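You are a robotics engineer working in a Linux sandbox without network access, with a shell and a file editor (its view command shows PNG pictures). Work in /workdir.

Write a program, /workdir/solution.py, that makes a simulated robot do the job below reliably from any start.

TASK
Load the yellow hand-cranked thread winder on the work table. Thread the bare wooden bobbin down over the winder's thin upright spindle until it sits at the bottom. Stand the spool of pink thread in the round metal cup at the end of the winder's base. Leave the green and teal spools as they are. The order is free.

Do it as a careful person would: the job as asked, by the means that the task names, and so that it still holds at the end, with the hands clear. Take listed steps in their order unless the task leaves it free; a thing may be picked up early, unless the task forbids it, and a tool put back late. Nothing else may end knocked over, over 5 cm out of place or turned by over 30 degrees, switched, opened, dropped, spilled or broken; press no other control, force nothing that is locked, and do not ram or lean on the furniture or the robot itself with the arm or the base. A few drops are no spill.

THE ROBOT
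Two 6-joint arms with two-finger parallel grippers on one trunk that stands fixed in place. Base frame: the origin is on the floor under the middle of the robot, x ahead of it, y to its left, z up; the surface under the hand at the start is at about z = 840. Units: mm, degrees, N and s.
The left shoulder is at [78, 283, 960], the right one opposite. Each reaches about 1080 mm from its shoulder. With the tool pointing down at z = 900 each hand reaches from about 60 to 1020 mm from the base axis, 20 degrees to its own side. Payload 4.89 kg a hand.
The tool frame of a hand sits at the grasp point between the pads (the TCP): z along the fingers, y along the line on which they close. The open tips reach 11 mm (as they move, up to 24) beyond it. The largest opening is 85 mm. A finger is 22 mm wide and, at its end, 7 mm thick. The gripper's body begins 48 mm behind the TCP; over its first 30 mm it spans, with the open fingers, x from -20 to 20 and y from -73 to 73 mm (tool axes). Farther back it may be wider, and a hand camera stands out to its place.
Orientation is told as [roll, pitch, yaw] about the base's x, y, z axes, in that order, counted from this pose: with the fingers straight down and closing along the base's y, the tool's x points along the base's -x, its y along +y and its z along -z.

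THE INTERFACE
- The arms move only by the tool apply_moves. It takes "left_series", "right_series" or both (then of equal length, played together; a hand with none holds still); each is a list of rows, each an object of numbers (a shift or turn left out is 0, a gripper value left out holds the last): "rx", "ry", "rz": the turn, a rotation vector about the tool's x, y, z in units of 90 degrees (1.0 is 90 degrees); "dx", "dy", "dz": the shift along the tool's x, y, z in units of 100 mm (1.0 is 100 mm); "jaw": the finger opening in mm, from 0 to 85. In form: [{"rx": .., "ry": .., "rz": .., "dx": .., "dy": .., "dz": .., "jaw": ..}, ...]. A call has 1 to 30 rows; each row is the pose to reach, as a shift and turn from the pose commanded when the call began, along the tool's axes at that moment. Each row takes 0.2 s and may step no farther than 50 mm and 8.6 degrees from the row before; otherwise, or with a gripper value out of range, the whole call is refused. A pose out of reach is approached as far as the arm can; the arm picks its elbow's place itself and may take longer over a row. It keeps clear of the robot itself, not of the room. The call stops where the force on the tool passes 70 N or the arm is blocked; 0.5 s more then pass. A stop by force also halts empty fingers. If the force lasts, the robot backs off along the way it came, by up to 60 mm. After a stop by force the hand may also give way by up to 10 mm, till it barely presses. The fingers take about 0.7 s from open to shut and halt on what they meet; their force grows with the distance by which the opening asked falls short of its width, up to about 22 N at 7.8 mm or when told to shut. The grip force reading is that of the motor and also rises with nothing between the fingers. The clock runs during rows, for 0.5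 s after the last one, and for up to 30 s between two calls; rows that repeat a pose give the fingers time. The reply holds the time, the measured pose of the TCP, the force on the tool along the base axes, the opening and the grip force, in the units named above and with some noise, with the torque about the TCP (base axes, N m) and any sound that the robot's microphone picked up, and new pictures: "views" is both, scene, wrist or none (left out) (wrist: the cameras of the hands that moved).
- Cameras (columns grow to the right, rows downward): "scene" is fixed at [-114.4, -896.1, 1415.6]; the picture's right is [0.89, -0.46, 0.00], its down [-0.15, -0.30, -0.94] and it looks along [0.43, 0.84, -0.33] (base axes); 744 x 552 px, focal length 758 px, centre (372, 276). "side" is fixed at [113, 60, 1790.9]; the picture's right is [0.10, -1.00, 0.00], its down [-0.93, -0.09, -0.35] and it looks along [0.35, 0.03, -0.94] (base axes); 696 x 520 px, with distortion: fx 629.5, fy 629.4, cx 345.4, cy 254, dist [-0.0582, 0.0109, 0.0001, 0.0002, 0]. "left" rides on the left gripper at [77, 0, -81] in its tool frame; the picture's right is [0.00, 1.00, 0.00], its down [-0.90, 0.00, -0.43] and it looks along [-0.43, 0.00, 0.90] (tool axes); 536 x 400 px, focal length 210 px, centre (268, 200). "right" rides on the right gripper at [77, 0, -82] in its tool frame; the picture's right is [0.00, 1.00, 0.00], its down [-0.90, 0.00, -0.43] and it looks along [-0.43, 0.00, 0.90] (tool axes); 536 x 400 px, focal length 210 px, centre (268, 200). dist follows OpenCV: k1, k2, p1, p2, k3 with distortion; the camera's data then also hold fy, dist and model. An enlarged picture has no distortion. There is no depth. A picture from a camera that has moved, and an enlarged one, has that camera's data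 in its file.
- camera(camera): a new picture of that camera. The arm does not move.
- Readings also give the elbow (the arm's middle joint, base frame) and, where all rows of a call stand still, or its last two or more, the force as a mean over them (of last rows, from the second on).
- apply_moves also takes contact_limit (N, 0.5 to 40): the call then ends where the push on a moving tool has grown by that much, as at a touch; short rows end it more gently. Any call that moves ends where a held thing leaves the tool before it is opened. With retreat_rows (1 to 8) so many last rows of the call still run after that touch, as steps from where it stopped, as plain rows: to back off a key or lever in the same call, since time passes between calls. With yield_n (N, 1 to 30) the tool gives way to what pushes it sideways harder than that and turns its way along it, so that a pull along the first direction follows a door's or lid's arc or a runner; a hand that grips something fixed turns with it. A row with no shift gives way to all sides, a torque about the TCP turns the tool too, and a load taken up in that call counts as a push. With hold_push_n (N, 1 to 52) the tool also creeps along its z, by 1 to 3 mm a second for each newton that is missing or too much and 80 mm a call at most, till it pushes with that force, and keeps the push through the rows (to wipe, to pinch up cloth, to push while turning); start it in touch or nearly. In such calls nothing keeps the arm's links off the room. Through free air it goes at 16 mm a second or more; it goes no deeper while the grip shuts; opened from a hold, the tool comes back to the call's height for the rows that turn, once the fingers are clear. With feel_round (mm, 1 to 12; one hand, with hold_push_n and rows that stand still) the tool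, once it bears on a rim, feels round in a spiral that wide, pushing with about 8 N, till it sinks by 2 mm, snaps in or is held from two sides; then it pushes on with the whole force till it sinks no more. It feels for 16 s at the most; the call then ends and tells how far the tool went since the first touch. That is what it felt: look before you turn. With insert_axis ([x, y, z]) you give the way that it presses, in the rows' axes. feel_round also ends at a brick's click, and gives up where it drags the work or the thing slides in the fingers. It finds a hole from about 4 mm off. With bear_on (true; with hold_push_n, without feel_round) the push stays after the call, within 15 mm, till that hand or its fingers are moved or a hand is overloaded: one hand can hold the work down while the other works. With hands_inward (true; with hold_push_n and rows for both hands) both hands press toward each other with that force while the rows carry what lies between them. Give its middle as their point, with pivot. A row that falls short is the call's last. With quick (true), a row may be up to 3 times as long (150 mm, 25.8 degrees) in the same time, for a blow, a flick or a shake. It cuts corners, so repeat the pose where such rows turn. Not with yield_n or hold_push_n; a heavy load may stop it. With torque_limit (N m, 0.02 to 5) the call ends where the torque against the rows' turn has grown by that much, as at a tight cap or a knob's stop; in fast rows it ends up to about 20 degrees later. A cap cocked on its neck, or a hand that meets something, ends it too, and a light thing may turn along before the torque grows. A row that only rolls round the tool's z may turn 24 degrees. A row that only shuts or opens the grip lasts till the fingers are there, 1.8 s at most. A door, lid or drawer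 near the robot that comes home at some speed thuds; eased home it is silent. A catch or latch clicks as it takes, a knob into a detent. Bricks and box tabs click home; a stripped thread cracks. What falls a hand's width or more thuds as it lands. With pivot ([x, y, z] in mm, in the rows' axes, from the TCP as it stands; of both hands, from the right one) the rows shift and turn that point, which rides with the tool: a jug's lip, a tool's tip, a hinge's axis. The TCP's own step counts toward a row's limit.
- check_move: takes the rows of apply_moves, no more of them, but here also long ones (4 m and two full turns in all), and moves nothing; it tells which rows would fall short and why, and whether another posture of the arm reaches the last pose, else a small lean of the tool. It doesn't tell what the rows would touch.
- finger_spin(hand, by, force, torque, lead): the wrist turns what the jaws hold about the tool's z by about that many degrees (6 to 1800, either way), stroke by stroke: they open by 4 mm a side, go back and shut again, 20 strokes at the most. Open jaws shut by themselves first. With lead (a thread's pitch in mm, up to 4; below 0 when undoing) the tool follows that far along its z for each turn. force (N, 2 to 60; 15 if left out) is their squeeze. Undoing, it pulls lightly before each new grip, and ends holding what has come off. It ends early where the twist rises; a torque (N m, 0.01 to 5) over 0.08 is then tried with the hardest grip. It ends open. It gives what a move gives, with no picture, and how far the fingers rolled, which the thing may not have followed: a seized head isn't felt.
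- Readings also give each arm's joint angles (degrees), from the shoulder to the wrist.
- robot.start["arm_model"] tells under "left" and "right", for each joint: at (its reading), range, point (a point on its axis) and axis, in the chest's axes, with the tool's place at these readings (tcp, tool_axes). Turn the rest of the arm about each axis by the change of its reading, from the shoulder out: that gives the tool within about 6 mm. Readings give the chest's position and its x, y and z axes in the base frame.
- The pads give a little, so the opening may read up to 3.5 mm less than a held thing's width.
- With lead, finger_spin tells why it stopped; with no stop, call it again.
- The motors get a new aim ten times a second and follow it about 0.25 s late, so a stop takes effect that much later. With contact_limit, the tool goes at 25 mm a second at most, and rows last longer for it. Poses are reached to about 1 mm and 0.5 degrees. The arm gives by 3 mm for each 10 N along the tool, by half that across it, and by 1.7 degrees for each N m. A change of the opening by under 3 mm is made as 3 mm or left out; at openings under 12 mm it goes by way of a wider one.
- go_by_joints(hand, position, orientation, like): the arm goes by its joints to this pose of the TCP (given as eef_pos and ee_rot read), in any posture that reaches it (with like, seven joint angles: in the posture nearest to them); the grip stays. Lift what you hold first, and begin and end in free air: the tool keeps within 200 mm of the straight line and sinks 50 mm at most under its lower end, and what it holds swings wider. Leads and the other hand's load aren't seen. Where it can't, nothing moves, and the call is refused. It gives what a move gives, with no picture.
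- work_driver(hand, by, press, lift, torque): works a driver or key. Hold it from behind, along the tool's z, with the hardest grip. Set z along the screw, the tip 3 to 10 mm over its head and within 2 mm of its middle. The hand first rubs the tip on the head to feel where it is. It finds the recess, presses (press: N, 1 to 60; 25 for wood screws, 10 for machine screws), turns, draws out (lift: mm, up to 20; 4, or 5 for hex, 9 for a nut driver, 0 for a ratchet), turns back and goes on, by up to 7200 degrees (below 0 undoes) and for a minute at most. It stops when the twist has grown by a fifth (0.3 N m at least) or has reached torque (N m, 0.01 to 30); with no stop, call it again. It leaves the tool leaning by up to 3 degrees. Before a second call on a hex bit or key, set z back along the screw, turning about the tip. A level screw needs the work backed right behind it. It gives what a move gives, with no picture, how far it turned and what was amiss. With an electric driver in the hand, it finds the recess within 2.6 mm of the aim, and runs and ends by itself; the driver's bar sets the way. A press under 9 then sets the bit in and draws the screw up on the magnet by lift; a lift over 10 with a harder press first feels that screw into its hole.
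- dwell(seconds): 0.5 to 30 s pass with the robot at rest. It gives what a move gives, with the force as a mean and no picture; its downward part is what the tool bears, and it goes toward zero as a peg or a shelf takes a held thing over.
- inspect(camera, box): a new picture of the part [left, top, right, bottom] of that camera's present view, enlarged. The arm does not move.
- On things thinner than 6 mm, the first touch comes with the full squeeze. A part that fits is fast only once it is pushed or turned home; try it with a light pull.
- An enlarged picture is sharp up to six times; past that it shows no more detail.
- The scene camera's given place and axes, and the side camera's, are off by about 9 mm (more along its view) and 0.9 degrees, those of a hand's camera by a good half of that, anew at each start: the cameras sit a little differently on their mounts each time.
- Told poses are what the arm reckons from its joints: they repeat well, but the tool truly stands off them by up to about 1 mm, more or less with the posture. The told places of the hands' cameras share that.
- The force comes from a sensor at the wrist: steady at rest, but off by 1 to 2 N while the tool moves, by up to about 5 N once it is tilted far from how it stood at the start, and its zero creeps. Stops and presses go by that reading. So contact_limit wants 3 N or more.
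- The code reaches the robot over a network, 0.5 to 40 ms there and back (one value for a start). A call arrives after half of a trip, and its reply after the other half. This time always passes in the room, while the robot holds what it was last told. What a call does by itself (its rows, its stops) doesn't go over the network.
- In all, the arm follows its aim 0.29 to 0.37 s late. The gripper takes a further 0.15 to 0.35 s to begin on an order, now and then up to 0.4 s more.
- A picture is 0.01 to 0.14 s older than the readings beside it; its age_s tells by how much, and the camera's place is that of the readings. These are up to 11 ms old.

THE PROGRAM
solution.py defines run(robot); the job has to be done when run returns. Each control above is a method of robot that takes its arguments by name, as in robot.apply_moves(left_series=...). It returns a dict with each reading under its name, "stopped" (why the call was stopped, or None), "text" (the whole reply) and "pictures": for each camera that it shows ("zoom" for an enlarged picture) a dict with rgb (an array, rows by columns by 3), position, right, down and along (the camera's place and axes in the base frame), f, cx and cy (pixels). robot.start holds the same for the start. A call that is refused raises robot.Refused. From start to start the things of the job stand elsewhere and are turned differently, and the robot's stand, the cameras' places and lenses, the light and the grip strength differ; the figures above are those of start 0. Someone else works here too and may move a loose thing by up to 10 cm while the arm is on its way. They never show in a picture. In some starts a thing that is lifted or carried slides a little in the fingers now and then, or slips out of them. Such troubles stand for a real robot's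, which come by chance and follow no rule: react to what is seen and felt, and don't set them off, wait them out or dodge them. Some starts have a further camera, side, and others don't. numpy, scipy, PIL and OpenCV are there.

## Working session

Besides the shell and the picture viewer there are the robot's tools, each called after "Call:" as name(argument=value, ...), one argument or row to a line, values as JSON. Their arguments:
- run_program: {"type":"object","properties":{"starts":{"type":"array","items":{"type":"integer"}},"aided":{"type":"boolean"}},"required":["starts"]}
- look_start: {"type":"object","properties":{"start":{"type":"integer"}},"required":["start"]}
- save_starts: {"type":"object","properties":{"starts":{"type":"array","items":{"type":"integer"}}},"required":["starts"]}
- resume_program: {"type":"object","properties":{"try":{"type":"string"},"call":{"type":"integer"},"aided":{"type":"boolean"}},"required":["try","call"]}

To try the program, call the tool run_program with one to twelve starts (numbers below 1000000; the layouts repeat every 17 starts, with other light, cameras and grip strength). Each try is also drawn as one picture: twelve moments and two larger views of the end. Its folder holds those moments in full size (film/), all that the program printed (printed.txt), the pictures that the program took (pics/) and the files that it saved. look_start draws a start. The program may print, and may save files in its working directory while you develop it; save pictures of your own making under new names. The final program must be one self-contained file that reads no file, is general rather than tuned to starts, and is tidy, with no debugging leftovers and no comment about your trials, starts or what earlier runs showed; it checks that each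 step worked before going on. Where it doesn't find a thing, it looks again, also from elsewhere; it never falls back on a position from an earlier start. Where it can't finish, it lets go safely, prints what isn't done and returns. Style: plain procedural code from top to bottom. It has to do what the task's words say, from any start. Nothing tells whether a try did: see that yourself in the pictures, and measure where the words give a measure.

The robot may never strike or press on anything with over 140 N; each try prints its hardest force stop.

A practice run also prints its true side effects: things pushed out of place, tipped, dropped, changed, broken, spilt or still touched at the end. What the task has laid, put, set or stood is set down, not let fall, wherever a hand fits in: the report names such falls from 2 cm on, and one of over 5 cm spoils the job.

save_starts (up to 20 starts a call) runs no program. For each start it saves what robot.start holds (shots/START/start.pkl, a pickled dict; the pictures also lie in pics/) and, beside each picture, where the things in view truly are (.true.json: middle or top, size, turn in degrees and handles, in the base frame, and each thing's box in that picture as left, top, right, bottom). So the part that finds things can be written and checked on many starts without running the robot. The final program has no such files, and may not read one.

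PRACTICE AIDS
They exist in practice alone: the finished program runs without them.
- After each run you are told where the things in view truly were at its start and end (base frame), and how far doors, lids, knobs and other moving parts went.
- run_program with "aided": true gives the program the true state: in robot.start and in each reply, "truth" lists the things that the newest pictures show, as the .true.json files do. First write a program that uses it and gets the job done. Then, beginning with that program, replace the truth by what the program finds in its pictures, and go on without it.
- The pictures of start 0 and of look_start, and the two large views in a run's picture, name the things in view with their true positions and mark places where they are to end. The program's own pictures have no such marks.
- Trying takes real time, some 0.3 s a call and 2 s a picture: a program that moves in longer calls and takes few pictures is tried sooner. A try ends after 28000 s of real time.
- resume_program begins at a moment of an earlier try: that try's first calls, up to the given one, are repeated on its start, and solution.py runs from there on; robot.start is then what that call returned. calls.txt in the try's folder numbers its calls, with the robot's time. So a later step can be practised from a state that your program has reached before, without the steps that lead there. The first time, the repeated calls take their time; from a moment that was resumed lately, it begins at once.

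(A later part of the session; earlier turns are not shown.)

Call:
run_program(
  starts=[100,101,102,103,104,105,106,107,108,109,110,111],
  aided=false,
)

```text
start 100: the program ran to its end; ended at 152 s after 98 calls; force stops 0; side effects: none; picture: runs/011_start100/film.png
truly, at the start (base frame, mm): wooden bobbin middle [344.0, -55.0, 860.0], turned 149.0 degrees; winder spindle top [523.0, 42.0, 916.0], turned -45.0 degrees; thread spool middle [509.0, -98.0, 865.0], turned 105.0 degrees; winder spool cup top [472.0, 94.0, 855.0], turned -45.0 degrees; winder spindle middle [523.0, 42.0, 914.0], turned to -0.0 degrees (shut 0.0, open 360.0); winder crank middle [617.0, -29.0, 950.0], turned to -0.0 degrees (shut 0.0, open 360.0); thread spool middle [638.0, -246.0, 865.0], turned 135.0 degrees; thread spool middle [677.0, -285.0, 865.0], turned 135.0 degrees; presser foot middle [882.0, -198.0, 1060.0], slid to 0.0 (shut 0.0, open 25.0); spare button middle [735.0, 141.0, 842.0], turned 155.0 degrees; needle bar middle [867.0, -214.0, 955.0], slid to 0.0 (shut 0.0, open 22.0); button jar lid middle [834.0, 42.0, 919.0], turned -55.0 degrees; spare button middle [792.0, 127.0, 842.0], turned 135.0 degrees
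truly, at the end (base frame, mm): wooden bobbin middle [523.0, 43.0, 936.0], turned 150.0 degrees; winder spindle top [523.0, 42.0, 916.0], turned -45.0 degrees; thread spool middle [471.0, 95.0, 881.0], turned 75.0 degrees; winder spool cup top [472.0, 94.0, 855.0], turned -45.0 degrees; winder spindle middle [523.0, 42.0, 914.0], turned to 0.3 degrees (shut 0.0, open 360.0); winder crank middle [617.0, -29.0, 950.0], turned to 0.1 degrees (shut 0.0, open 360.0); spare button middle [735.0, 141.0, 842.0], turned 155.0 degrees; button jar lid middle [834.0, 42.0, 919.0], turned -55.0 degrees; spare button middle [792.0, 127.0, 842.0], turned 135.0 degrees; button jar middle [834.0, 42.0, 881.0], turned -55.0 degrees; thread spool middle [638.0, -246.0, 865.0], turned 135.0 degrees; thread spool middle [677.0, -285.0, 865.0], turned 135.0 degrees
truly, parts that move: winder spindle turns from 0 (shut) to 360 (open) degrees: -0 at the start, -0 to 0.4 on the way, 0.3 at the end; winder crank turns from 0 (shut) to 360 (open) degrees: -0 at the start, -0 to 0.1 on the way, 0.1 at the end; presser foot slides from 0 (shut) to 25 (open) mm: 0 at the start, 0 to 0 on the way, 0 at the end; needle bar slides from 0 (shut) to 22 (open) mm: 0 at the start, 0 to 0 on the way, 0 at the end; work table thread top drawer slides from 0 (shut) to 350 (open) mm: 0 at the start, 0 to 0 on the way, 0 at the end
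The winder is loaded.

start 101: the program ran to its end; ended at 177 s after 117 calls; force stops 0; side effects: none; picture: runs/011_start101/film.png
truly, at the start (base frame, mm): wooden bobbin middle [294.0, 24.0, 860.0], turned -156.0 degrees; winder spindle top [523.0, 113.0, 916.0], turned -45.0 degrees; thread spool middle [478.0, -82.0, 865.0], turned -9.0 degrees; winder spool cup top [472.0, 165.0, 855.0], turned -45.0 degrees; winder crank middle [617.0, 41.0, 950.0], turned to -0.0 degrees (shut 0.0, open 360.0); winder spindle middle [523.0, 113.0, 914.0], turned to -0.0 degrees (shut 0.0, open 360.0); spare button middle [735.0, 212.0, 842.0], turned 155.0 degrees; thread spool middle [634.0, -179.0, 865.0], turned 135.0 degrees; spare button middle [792.0, 198.0, 842.0], turned 135.0 degrees; thread spool middle [673.0, -218.0, 865.0], turned 135.0 degrees; button jar lid middle [834.0, 113.0, 919.0], turned -55.0 degrees; presser foot middle [882.0, -128.0, 1060.0], slid to 0.0 (shut 0.0, open 25.0); button jar middle [834.0, 113.0, 881.0], turned -55.0 degrees
truly, at the end (base frame, mm): wooden bobbin middle [523.0, 114.0, 936.0], turned -158.0 degrees; winder spindle top [523.0, 113.0, 916.0], turned -45.0 degrees; thread spool middle [471.0, 166.0, 881.0], turned -9.0 degrees; winder spool cup top [472.0, 165.0, 855.0], turned -45.0 degrees; winder spindle middle [523.0, 113.0, 914.0], turned to -0.0 degrees (shut 0.0, open 360.0); winder crank middle [617.0, 41.0, 950.0], turned to -0.0 degrees (shut 0.0, open 360.0); spare button middle [735.0, 212.0, 842.0], turned 155.0 degrees; button jar lid middle [834.0, 113.0, 919.0], turned -55.0 degrees; spare button middle [792.0, 198.0, 842.0], turned 135.0 degrees; button jar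 middle [834.0, 113.0, 881.0], turned -55.0 degrees; thread spool middle [634.0, -179.0, 865.0], turned 135.0 degrees; thread spool middle [673.0, -218.0, 865.0], turned 135.0 degrees
truly, parts that move: winder crank turns from 0 (shut) to 360 (open) degrees: -0 at the start, -0 to -0 on the way, -0 at the end; winder spindle turns from 0 (shut) to 360 (open) degrees: -0 at the start, -0 to -0 on the way, -0 at the end; presser foot slides from 0 (shut) to 25 (open) mm: 0 at the start, 0 to 0 on the way, 0 at the end; needle bar slides from 0 (shut) to 22 (open) mm: 0 at the start, 0 to 0 on the way, 0 at the end; work table thread top drawer slides from 0 (shut) to 350 (open) mm: 0 at the start, 0 to 0 on the way, 0 at the end
The wooden bobbin: it is no longer where it was seen
The winder is loaded.

start 102: the program ran to its end; ended at 187 s after 98 calls; force stops 0; side effects: none; picture: runs/011_start102/film.png
truly, at the start (base frame, mm): wooden bobbin middle [428.0, 95.0, 860.0], turned 174.0 degrees; winder spindle top [523.0, 113.0, 916.0], turned -45.0 degrees; thread spool middle [416.0, -111.0, 865.0], turned -105.0 degrees; winder spool cup top [472.0, 165.0, 855.0], turned -45.0 degrees; winder spindle middle [523.0, 113.0, 914.0], turned to -0.0 degrees (shut 0.0, open 360.0); winder crank middle [617.0, 41.0, 950.0], turned to -0.0 degrees (shut 0.0, open 360.0); thread spool middle [623.0, -190.0, 865.0], turned 135.0 degrees; thread spool middle [662.0, -229.0, 865.0], turned 135.0 degrees; spare button middle [735.0, 212.0, 842.0], turned 155.0 degrees
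truly, at the end (base frame, mm): wooden bobbin middle [524.0, 114.0, 936.0], turned 144.0 degrees; winder spindle top [523.0, 113.0, 916.0], turned -45.0 degrees; thread spool middle [472.0, 166.0, 881.0], turned -106.0 degrees; winder spool cup top [472.0, 165.0, 855.0], turned -45.0 degrees; winder spindle middle [523.0, 113.0, 914.0], turned to 0.2 degrees (shut 0.0, open 360.0); winder crank middle [617.0, 41.0, 950.0], turned to 0.1 degrees (shut 0.0, open 360.0); spare button middle [735.0, 212.0, 842.0], turned 155.0 degrees; button jar lid middle [834.0, 113.0, 919.0], turned -55.0 degrees; spare button middle [792.0, 198.0, 842.0], turned 135.0 degrees; button jar middle [834.0, 113.0, 881.0], turned -55.0 degrees; thread spool middle [623.0, -190.0, 865.0], turned 135.0 degrees
truly, parts that move: winder spindle turns from 0 (shut) to 360 (open) degrees: -0 at the start, -0 to 0.2 on the way, 0.2 at the end; winder crank turns from 0 (shut) to 360 (open) degrees: -0 at the start, -0 to 0.1 on the way, 0.1 at the end; presser foot slides from 0 (shut) to 25 (open) mm: 0 at the start, 0 to 0 on the way, 0 at the end; needle bar slides from 0 (shut) to 22 (open) mm: 0 at the start, 0 to 0 on the way, 0 at the end; work table thread top drawer slides from 0 (shut) to 350 (open) mm: 0 at the start, 0 to 0 on the way, 0 at the end
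The winder is loaded.

start 103: the program ran to its end; ended at 155 s after 98 calls; force stops 0; side effects: none; picture: runs/011_start103/film.png
truly, at the start (base frame, mm): wooden bobbin middle [267.0, 13.0, 860.0], turned -43.0 degrees; winder spindle top [488.0, 78.0, 916.0], turned -45.0 degrees; thread spool middle [414.0, -123.0, 865.0], turned -7.0 degrees; winder spool cup top [436.0, 129.0, 855.0], turned -45.0 degrees; winder spindle middle [488.0, 78.0, 914.0], turned to -0.0 degrees (shut 0.0, open 360.0); winder crank middle [582.0, 6.0, 950.0], turned to -0.0 degrees (shut 0.0, open 360.0); spare button middle [700.0, 177.0, 842.0], turned 155.0 degrees; thread spool middle [530.0, -283.0, 865.0], turned 135.0 degrees; button jar lid middle [799.0, 78.0, 919.0], turned -55.0 degrees; spare button middle [757.0, 163.0, 842.0], turned 135.0 degrees; thread spool middle [569.0, -322.0, 865.0], turned 135.0 degrees; presser foot middle [847.0, -163.0, 1060.0], slid to 0.0 (shut 0.0, open 25.0); button jar middle [799.0, 78.0, 881.0], turned -55.0 degrees; needle bar middle [832.0, -178.0, 955.0], slid to 0.0 (shut 0.0, open 22.0)
truly, at the end (base frame, mm): wooden bobbin middle [487.0, 78.0, 936.0], turned -43.0 degrees; winder spindle top [488.0, 78.0, 916.0], turned -45.0 degrees; thread spool middle [435.0, 130.0, 881.0], turned -7.0 degrees; winder spool cup top [436.0, 129.0, 855.0], turned -45.0 degrees; winder spindle middle [488.0, 78.0, 914.0], turned to -0.3 degrees (shut 0.0, open 360.0); winder crank middle [582.0, 6.0, 950.0], turned to -0.1 degrees (shut 0.0, open 360.0); spare button middle [700.0, 177.0, 842.0], turned 155.0 degrees; button jar lid middle [799.0, 78.0, 919.0], turned -55.0 degrees; spare button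 middle [757.0, 163.0, 842.0], turned 135.0 degrees; button jar middle [799.0, 78.0, 881.0], turned -55.0 degrees; thread spool middle [530.0, -283.0, 865.0], turned 135.0 degrees
truly, parts that move: winder spindle turns from 0 (shut) to 360 (open) degrees: -0 at the start, -0.3 to -0 on the way, -0.3 at the end; winder crank turns from 0 (shut) to 360 (open) degrees: -0 at the start, -0.1 to -0 on the way, -0.1 at the end; presser foot slides from 0 (shut) to 25 (open) mm: 0 at the start, 0 to 0 on the way, 0 at the end; needle bar slides from 0 (shut) to 22 (open) mm: 0 at the start, 0 to 0 on the way, 0 at the end; work table thread top drawer slides from 0 (shut) to 350 (open) mm: 0 at the start, 0 to 0 on the way, 0 at the end
The winder is loaded.

start 104: the program ran to its end; ended at 192 s after 117 calls; force stops 0; side effects: none; picture: runs/011_start104/film.png
truly, at the start (base frame, mm): wooden bobbin middle [226.0, 17.0, 860.0], turned -78.0 degrees; winder spindle top [453.0, 113.0, 916.0], turned -45.0 degrees; thread spool middle [426.0, -114.0, 865.0], turned 84.0 degrees; winder spool cup top [401.0, 165.0, 855.0], turned -45.0 degrees; presser foot middle [811.0, -128.0, 1060.0], slid to 0.0 (shut 0.0, open 25.0); thread spool middle [525.0, -214.0, 865.0], turned 135.0 degrees; thread spool middle [486.0, -175.0, 865.0], turned 135.0 degrees; winder crank middle [547.0, 41.0, 950.0], turned to -0.0 degrees (shut 0.0, open 360.0); needle bar middle [796.0, -143.0, 955.0], slid to 0.0 (shut 0.0, open 22.0); winder spindle middle [453.0, 113.0, 914.0], turned to -0.0 degrees (shut 0.0, open 360.0); spare button middle [665.0, 212.0, 842.0], turned 155.0 degrees
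truly, at the end (base frame, mm): wooden bobbin middle [453.0, 113.0, 936.0], turned -79.0 degrees; winder spindle top [453.0, 113.0, 916.0], turned -45.0 degrees; thread spool middle [402.0, 167.0, 881.0], turned 84.0 degrees; winder spool cup top [401.0, 165.0, 855.0], turned -45.0 degrees; winder spindle middle [453.0, 113.0, 914.0], turned to 0.4 degrees (shut 0.0, open 360.0); winder crank middle [547.0, 41.0, 950.0], turned to 0.1 degrees (shut 0.0, open 360.0); spare button middle [665.0, 212.0, 842.0], turned 155.0 degrees; button jar lid middle [764.0, 113.0, 919.0], turned -55.0 degrees; spare button middle [721.0, 198.0, 842.0], turned 135.0 degrees; thread spool middle [486.0, -175.0, 865.0], turned 135.0 degrees; button jar middle [764.0, 113.0, 881.0], turned -55.0 degrees; thread spool middle [525.0, -214.0, 865.0], turned 135.0 degrees
truly, parts that move: presser foot slides from 0 (shut) to 25 (open) mm: 0 at the start, 0 to 0 on the way, 0 at the end; winder crank turns from 0 (shut) to 360 (open) degrees: -0 at the start, -0 to 0.1 on the way, 0.1 at the end; needle bar slides from 0 (shut) to 22 (open) mm: 0 at the start, 0 to 0 on the way, 0 at the end; winder spindle turns from 0 (shut) to 360 (open) degrees: -0 at the start, -0 to 0.4 on the way, 0.4 at the end; work table thread top drawer slides from 0 (shut) to 350 (open) mm: 0 at the start, 0 to 0 on the way, 0 at the end
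The wooden bobbin: it is no longer where it was seen
The winder is loaded.

start 105: the program ran to its end; ended at 180 s after 117 calls; force stops 0; side effects: none; picture: runs/011_start105/film.png
truly, at the start (base frame, mm): wooden bobbin middle [363.0, 83.0, 860.0], turned -143.0 degrees; winder spindle top [453.0, 113.0, 916.0], turned -45.0 degrees; thread spool middle [503.0, -91.0, 865.0], turned 112.0 degrees; winder spool cup top [401.0, 165.0, 855.0], turned -45.0 degrees; winder crank middle [547.0, 41.0, 950.0], turned to -0.0 degrees (shut 0.0, open 360.0); winder spindle middle [453.0, 113.0, 914.0], turned to -0.0 degrees (shut 0.0, open 360.0); thread spool middle [512.0, -231.0, 865.0], turned 135.0 degrees; thread spool middle [551.0, -269.0, 865.0], turned 135.0 degrees; presser foot middle [811.0, -128.0, 1060.0], slid to 0.0 (shut 0.0, open 25.0); needle bar middle [796.0, -143.0, 955.0], slid to 0.0 (shut 0.0, open 22.0); spare button middle [665.0, 212.0, 842.0], turned 155.0 degrees; spare button middle [721.0, 198.0, 842.0], turned 135.0 degrees; button jar lid middle [764.0, 113.0, 919.0], turned -55.0 degrees
truly, at the end (base frame, mm): wooden bobbin middle [453.0, 113.0, 936.0], turned -139.0 degrees; winder spindle top [453.0, 113.0, 916.0], turned -45.0 degrees; thread spool middle [401.0, 165.0, 881.0], turned 52.0 degrees; winder spool cup top [401.0, 165.0, 855.0], turned -45.0 degrees; winder spindle middle [453.0, 113.0, 914.0], turned to -0.1 degrees (shut 0.0, open 360.0); winder crank middle [547.0, 41.0, 950.0], turned to -0.0 degrees (shut 0.0, open 360.0); spare button middle [665.0, 212.0, 842.0], turned 155.0 degrees; button jar lid middle [764.0, 113.0, 919.0], turned -55.0 degrees; spare button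 middle [721.0, 198.0, 842.0], turned 135.0 degrees; button jar middle [764.0, 113.0, 881.0], turned -55.0 degrees; thread spool middle [512.0, -231.0, 865.0], turned 135.0 degrees
truly, parts that move: winder crank turns from 0 (shut) to 360 (open) degrees: -0 at the start, -0 to -0 on the way, -0 at the end; winder spindle turns from 0 (shut) to 360 (open) degrees: -0 at the start, -0.1 to -0 on the way, -0.1 at the end; presser foot slides from 0 (shut) to 25 (open) mm: 0 at the start, 0 to 0 on the way, 0 at the end; needle bar slides from 0 (shut) to 22 (open) mm: 0 at the start, 0 to 0 on the way, 0 at the end; work table thread top drawer slides from 0 (shut) to 350 (open) mm: 0 at the start, 0 to 0 on the way, 0 at the end
The wooden bobbin: it is no longer where it was seen
The winder is loaded.

start 106: the program ran to its end; ended at 160 s after 98 calls; force stops 0; side effects: none; picture: runs/011_start106/film.png
truly, at the start (base frame, mm): wooden bobbin middle [340.0, -23.0, 860.0], turned -91.0 degrees; winder spindle top [488.0, 78.0, 916.0], turned -45.0 degrees; thread spool middle [425.0, -136.0, 865.0], turned -2.0 degrees; winder spool cup top [436.0, 129.0, 855.0], turned -45.0 degrees; thread spool middle [536.0, -277.0, 865.0], turned 135.0 degrees; thread spool middle [575.0, -316.0, 865.0], turned 135.0 degrees; winder spindle middle [488.0, 78.0, 914.0], turned to -0.0 degrees (shut 0.0, open 360.0); winder crank middle [582.0, 6.0, 950.0], turned to -0.0 degrees (shut 0.0, open 360.0); presser foot middle [847.0, -163.0, 1060.0], slid to 0.0 (shut 0.0, open 25.0); needle bar middle [832.0, -178.0, 955.0], slid to 0.0 (shut 0.0, open 22.0); spare button middle [700.0, 177.0, 842.0], turned 155.0 degrees; spare button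 middle [757.0, 163.0, 842.0], turned 135.0 degrees
truly, at the end (base frame, mm): wooden bobbin middle [488.0, 78.0, 936.0], turned -92.0 degrees; winder spindle top [488.0, 78.0, 916.0], turned -45.0 degrees; thread spool middle [436.0, 131.0, 881.0], turned -3.0 degrees; winder spool cup top [436.0, 129.0, 855.0], turned -45.0 degrees; winder spindle middle [488.0, 78.0, 914.0], turned to -0.1 degrees (shut 0.0, open 360.0); winder crank middle [582.0, 6.0, 950.0], turned to -0.0 degrees (shut 0.0, open 360.0); spare button middle [700.0, 177.0, 842.0], turned 155.0 degrees; button jar lid middle [799.0, 78.0, 919.0], turned -55.0 degrees; spare button middle [757.0, 163.0, 842.0], turned 135.0 degrees; button jar middle [799.0, 78.0, 881.0], turned -55.0 degrees; thread spool middle [536.0, -277.0, 865.0], turned 135.0 degrees
truly, parts that move: winder spindle turns from 0 (shut) to 360 (open) degrees: -0 at the start, -0.1 to -0 on the way, -0.1 at the end; winder crank turns from 0 (shut) to 360 (open) degrees: -0 at the start, -0 to -0 on the way, -0 at the end; presser foot slides from 0 (shut) to 25 (open) mm: 0 at the start, 0 to 0 on the way, 0 at the end; needle bar slides from 0 (shut) to 22 (open) mm: 0 at the start, 0 to 0 on the way, 0 at the end; work table thread top drawer slides from 0 (shut) to 350 (open) mm: 0 at the start, 0 to 0 on the way, 0 at the end
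The winder is loaded.

start 107: the program ran to its end; ended at 146 s after 98 calls; force stops 0; side effects: none; picture: runs/011_start107/film.png
truly, at the start (base frame, mm): wooden bobbin middle [363.0, -21.0, 860.0], turned 45.0 degrees; winder spindle top [488.0, 78.0, 916.0], turned -45.0 degrees; thread spool middle [460.0, -127.0, 865.0], turned 4.0 degrees; winder spool cup top [436.0, 129.0, 855.0], turned -45.0 degrees; winder spindle middle [488.0, 78.0, 914.0], turned to -0.0 degrees (shut 0.0, open 360.0); winder crank middle [582.0, 6.0, 950.0], turned to -0.0 degrees (shut 0.0, open 360.0); thread spool middle [527.0, -286.0, 865.0], turned 135.0 degrees; thread spool middle [566.0, -325.0, 865.0], turned 135.0 degrees; presser foot middle [847.0, -163.0, 1060.0], slid to 0.0 (shut 0.0, open 25.0); spare button middle [700.0, 177.0, 842.0], turned 155.0 degrees; needle bar middle [832.0, -178.0, 955.0], slid to 0.0 (shut 0.0, open 22.0); button jar lid middle [799.0, 78.0, 919.0], turned -55.0 degrees; spare button middle [757.0, 163.0, 842.0], turned 135.0 degrees; button jar middle [799.0, 78.0, 881.0], turned -55.0 degrees
truly, at the end (base frame, mm): wooden bobbin middle [488.0, 78.0, 936.0], turned 44.0 degrees; winder spindle top [488.0, 78.0, 916.0], turned -45.0 degrees; thread spool middle [436.0, 130.0, 881.0], turned 4.0 degrees; winder spool cup top [436.0, 129.0, 855.0], turned -45.0 degrees; winder spindle middle [488.0, 78.0, 914.0], turned to -0.1 degrees (shut 0.0, open 360.0); winder crank middle [582.0, 6.0, 950.0], turned to -0.0 degrees (shut 0.0, open 360.0); spare button middle [700.0, 177.0, 842.0], turned 155.0 degrees; button jar lid middle [799.0, 78.0, 919.0], turned -55.0 degrees; spare button middle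 [757.0, 163.0, 842.0], turned 135.0 degrees; button jar middle [799.0, 78.0, 881.0], turned -55.0 degrees; thread spool middle [527.0, -286.0, 865.0], turned 135.0 degrees
truly, parts that move: winder spindle turns from 0 (shut) to 360 (open) degrees: -0 at the start, -0.1 to -0 on the way, -0.1 at the end; winder crank turns from 0 (shut) to 360 (open) degrees: -0 at the start, -0 to -0 on the way, -0 at the end; presser foot slides from 0 (shut) to 25 (open) mm: 0 at the start, 0 to 0 on the way, 0 at the end; needle bar slides from 0 (shut) to 22 (open) mm: 0 at the start, 0 to 0 on the way, 0 at the end; work table thread top drawer slides from 0 (shut) to 350 (open) mm: 0 at the start, 0 to 0 on the way, 0 at the end
The winder is loaded.

start 108: the program ran to its end; ended at 151 s after 98 calls; force stops 0; side effects: none; picture: runs/011_start108/film.png
truly, at the start (base frame, mm): wooden bobbin middle [442.0, 114.0, 860.0], turned 92.0 degrees; winder spindle top [523.0, 113.0, 916.0], turned -45.0 degrees; thread spool middle [496.0, -110.0, 865.0], turned -8.0 degrees; winder spool cup top [472.0, 165.0, 855.0], turned -45.0 degrees; winder spindle middle [523.0, 113.0, 914.0], turned to -0.0 degrees (shut 0.0, open 360.0); winder crank middle [617.0, 41.0, 950.0], turned to -0.0 degrees (shut 0.0, open 360.0); thread spool middle [559.0, -255.0, 865.0], turned 135.0 degrees; thread spool middle [598.0, -293.0, 865.0], turned 135.0 degrees; presser foot middle [882.0, -128.0, 1060.0], slid to 0.0 (shut 0.0, open 25.0); needle bar middle [867.0, -143.0, 955.0], slid to 0.0 (shut 0.0, open 22.0); spare button middle [735.0, 212.0, 842.0], turned 155.0 degrees; spare button middle [792.0, 198.0, 842.0], turned 135.0 degrees; button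 jar lid middle [834.0, 113.0, 919.0], turned -55.0 degrees; button jar middle [834.0, 113.0, 881.0], turned -55.0 degrees
truly, at the end (base frame, mm): wooden bobbin middle [524.0, 113.0, 936.0], turned 2.0 degrees; winder spindle top [523.0, 113.0, 916.0], turned -45.0 degrees; thread spool middle [471.0, 166.0, 881.0], turned -10.0 degrees; winder spool cup top [472.0, 165.0, 855.0], turned -45.0 degrees; winder spindle middle [523.0, 113.0, 914.0], turned to -0.2 degrees (shut 0.0, open 360.0); winder crank middle [617.0, 41.0, 950.0], turned to -0.1 degrees (shut 0.0, open 360.0); spare button middle [735.0, 212.0, 842.0], turned 155.0 degrees; button jar lid middle [834.0, 113.0, 919.0], turned -55.0 degrees; spare button middle [792.0, 198.0, 842.0], turned 135.0 degrees; button jar middle [834.0, 113.0, 881.0], turned -55.0 degrees; thread spool middle [559.0, -255.0, 865.0], turned 135.0 degrees
truly, parts that move: winder spindle turns from 0 (shut) to 360 (open) degrees: -0 at the start, -0.2 to -0 on the way, -0.2 at the end; winder crank turns from 0 (shut) to 360 (open) degrees: -0 at the start, -0.1 to -0 on the way, -0.1 at the end; presser foot slides from 0 (shut) to 25 (open) mm: 0 at the start, 0 to 0 on the way, 0 at the end; needle bar slides from 0 (shut) to 22 (open) mm: 0 at the start, 0 to 0 on the way, 0 at the end; work table thread top drawer slides from 0 (shut) to 350 (open) mm: 0 at the start, 0 to 0 on the way, 0 at the end
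The winder is loaded.

start 109: the program ran to its end; ended at 170 s after 114 calls; force stops 0; side effects: none; picture: runs/011_start109/film.png
truly, at the start (base frame, mm): wooden bobbin middle [345.0, 150.0, 860.0], turned 8.0 degrees; winder spindle top [488.0, 148.0, 916.0], turned -45.0 degrees; thread spool middle [496.0, -45.0, 865.0], turned 124.0 degrees; winder spool cup top [436.0, 200.0, 855.0], turned -45.0 degrees; winder crank middle [582.0, 77.0, 950.0], turned to -0.0 degrees (shut 0.0, open 360.0); winder spindle middle [488.0, 148.0, 914.0], turned to -0.0 degrees (shut 0.0, open 360.0); thread spool middle [609.0, -134.0, 865.0], turned 135.0 degrees; thread spool middle [648.0, -173.0, 865.0], turned 135.0 degrees; spare button middle [700.0, 247.0, 842.0], turned 155.0 degrees; presser foot middle [847.0, -92.0, 1060.0], slid to 0.0 (shut 0.0, open 25.0); spare button middle [757.0, 233.0, 842.0], turned 135.0 degrees; needle bar middle [832.0, -107.0, 955.0], slid to 0.0 (shut 0.0, open 22.0)
truly, at the end (base frame, mm): wooden bobbin middle [487.0, 148.0, 936.0], turned 5.0 degrees; winder spindle top [488.0, 148.0, 916.0], turned -45.0 degrees; thread spool middle [437.0, 201.0, 881.0], turned 151.0 degrees; winder spool cup top [436.0, 200.0, 855.0], turned -45.0 degrees; winder spindle middle [488.0, 148.0, 914.0], turned to 0.2 degrees (shut 0.0, open 360.0); winder crank middle [582.0, 77.0, 950.0], turned to 0.1 degrees (shut 0.0, open 360.0); spare button middle [700.0, 247.0, 842.0], turned 155.0 degrees; spare button middle [757.0, 233.0, 842.0], turned 135.0 degrees; button jar middle [799.0, 148.0, 881.0], turned -55.0 degrees; thread spool middle [609.0, -134.0, 865.0], turned 135.0 degrees; thread spool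 middle [648.0, -173.0, 865.0], turned 135.0 degrees
truly, parts that move: winder crank turns from 0 (shut) to 360 (open) degrees: -0 at the start, -0 to 0.1 on the way, 0.1 at the end; winder spindle turns from 0 (shut) to 360 (open) degrees: -0 at the start, -0 to 0.2 on the way, 0.2 at the end; presser foot slides from 0 (shut) to 25 (open) mm: 0 at the start, 0 to 0 on the way, 0 at the end; needle bar slides from 0 (shut) to 22 (open) mm: 0 at the start, 0 to 0 on the way, 0 at the end; work table thread top drawer slides from 0 (shut) to 350 (open) mm: 0 at the start, 0 to 0 on the way, 0 at the end
The winder is loaded.

start 110: the program ran to its end; ended at 188 s after 124 calls; force stops 0; side effects: none; picture: runs/011_start110/film.png
truly, at the start (base frame, mm): wooden bobbin middle [334.0, -5.0, 860.0], turned 148.0 degrees; winder spindle top [523.0, 113.0, 916.0], turned -45.0 degrees; thread spool middle [424.0, -107.0, 865.0], turned 76.0 degrees; winder spool cup top [472.0, 165.0, 855.0], turned -45.0 degrees; winder spindle middle [523.0, 113.0, 914.0], turned to -0.0 degrees (shut 0.0, open 360.0); winder crank middle [617.0, 41.0, 950.0], turned to -0.0 degrees (shut 0.0, open 360.0); thread spool middle [578.0, -197.0, 865.0], turned 135.0 degrees; thread spool middle [617.0, -235.0, 865.0], turned 135.0 degrees; presser foot middle [882.0, -128.0, 1060.0], slid to 0.0 (shut 0.0, open 25.0); spare button middle [735.0, 212.0, 842.0], turned 155.0 degrees; needle bar middle [867.0, -143.0, 955.0], slid to 0.0 (shut 0.0, open 22.0); button jar lid middle [834.0, 113.0, 919.0], turned -55.0 degrees; spare button middle [792.0, 198.0, 842.0], turned 135.0 degrees
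truly, at the end (base frame, mm): wooden bobbin middle [523.0, 113.0, 936.0], turned 158.0 degrees; winder spindle top [523.0, 113.0, 916.0], turned -45.0 degrees; thread spool middle [471.0, 165.0, 881.0], turned -128.0 degrees; winder spool cup top [472.0, 165.0, 855.0], turned -45.0 degrees; winder spindle middle [523.0, 113.0, 914.0], turned to -0.6 degrees (shut 0.0, open 360.0); winder crank middle [617.0, 41.0, 950.0], turned to -0.2 degrees (shut 0.0, open 360.0); spare button middle [735.0, 212.0, 842.0], turned 155.0 degrees; button jar lid middle [834.0, 113.0, 919.0], turned -55.0 degrees; spare button middle [792.0, 198.0, 842.0], turned 135.0 degrees; button jar middle [834.0, 113.0, 881.0], turned -55.0 degrees; thread spool middle [578.0, -197.0, 865.0], turned 135.0 degrees; thread spool middle [617.0, -235.0, 865.0], turned 135.0 degrees
truly, parts that move: winder spindle turns from 0 (shut) to 360 (open) degrees: -0 at the start, -0.6 to -0 on the way, -0.6 at the end; winder crank turns from 0 (shut) to 360 (open) degrees: -0 at the start, -0.2 to -0 on the way, -0.2 at the end; presser foot slides from 0 (shut) to 25 (open) mm: 0 at the start, 0 to 0 on the way, 0 at the end; needle bar slides from 0 (shut) to 22 (open) mm: 0 at the start, 0 to 0 on the way, 0 at the end; work table thread top drawer slides from 0 (shut) to 350 (open) mm: 0 at the start, 0 to 0 on the way, 0 at the end
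The pink spool: stopped in row 9 (right hand): the held thing left the tool; the commanded pose is now the measured one
The winder is loaded.

start 111: the program ran to its end; ended at 178 s after 117 calls; force stops 0; side effects: none; picture: runs/011_start111/film.png
truly, at the start (base frame, mm): wooden bobbin middle [378.0, -64.0, 860.0], turned 3.0 degrees; winder spindle top [523.0, 42.0, 916.0], turned -45.0 degrees; thread spool middle [466.0, -103.0, 865.0], turned -92.0 degrees; winder spool cup top [472.0, 94.0, 855.0], turned -45.0 degrees; winder spindle middle [523.0, 42.0, 914.0], turned to -0.0 degrees (shut 0.0, open 360.0); winder crank middle [617.0, -29.0, 950.0], turned to -0.0 degrees (shut 0.0, open 360.0); thread spool middle [618.0, -266.0, 865.0], turned 135.0 degrees; thread spool middle [657.0, -305.0, 865.0], turned 135.0 degrees; spare button middle [735.0, 141.0, 842.0], turned 155.0 degrees; presser foot middle [882.0, -198.0, 1060.0], slid to 0.0 (shut 0.0, open 25.0); button jar lid middle [834.0, 42.0, 919.0], turned -55.0 degrees
truly, at the end (base frame, mm): wooden bobbin middle [524.0, 43.0, 936.0], turned 24.0 degrees; winder spindle top [523.0, 42.0, 916.0], turned -45.0 degrees; thread spool middle [472.0, 94.0, 881.0], turned -92.0 degrees; winder spool cup top [472.0, 94.0, 855.0], turned -45.0 degrees; winder spindle middle [523.0, 42.0, 914.0], turned to -0.2 degrees (shut 0.0, open 360.0); winder crank middle [617.0, -29.0, 950.0], turned to -0.1 degrees (shut 0.0, open 360.0); spare button middle [735.0, 141.0, 842.0], turned 155.0 degrees; button jar lid middle [834.0, 42.0, 919.0], turned -55.0 degrees; spare button middle [792.0, 127.0, 842.0], turned 135.0 degrees; button jar middle [834.0, 42.0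, 881.0], turned -55.0 degrees; thread spool middle [618.0, -266.0, 865.0], turned 135.0 degrees
truly, parts that move: winder spindle turns from 0 (shut) to 360 (open) degrees: -0 at the start, -0.2 to -0 on the way, -0.2 at the end; winder crank turns from 0 (shut) to 360 (open) degrees: -0 at the start, -0.1 to -0 on the way, -0.1 at the end; presser foot slides from 0 (shut) to 25 (open) mm: 0 at the start, 0 to 0 on the way, 0 at the end; needle bar slides from 0 (shut) to 22 (open) mm: 0 at the start, 0 to 0 on the way, 0 at the end; work table thread top drawer slides from 0 (shut) to 350 (open) mm: 0 at the start, 0 to 0 on the way, 0 at the end
The wooden bobbin: it is no longer where it was seen
The winder is loaded.
```

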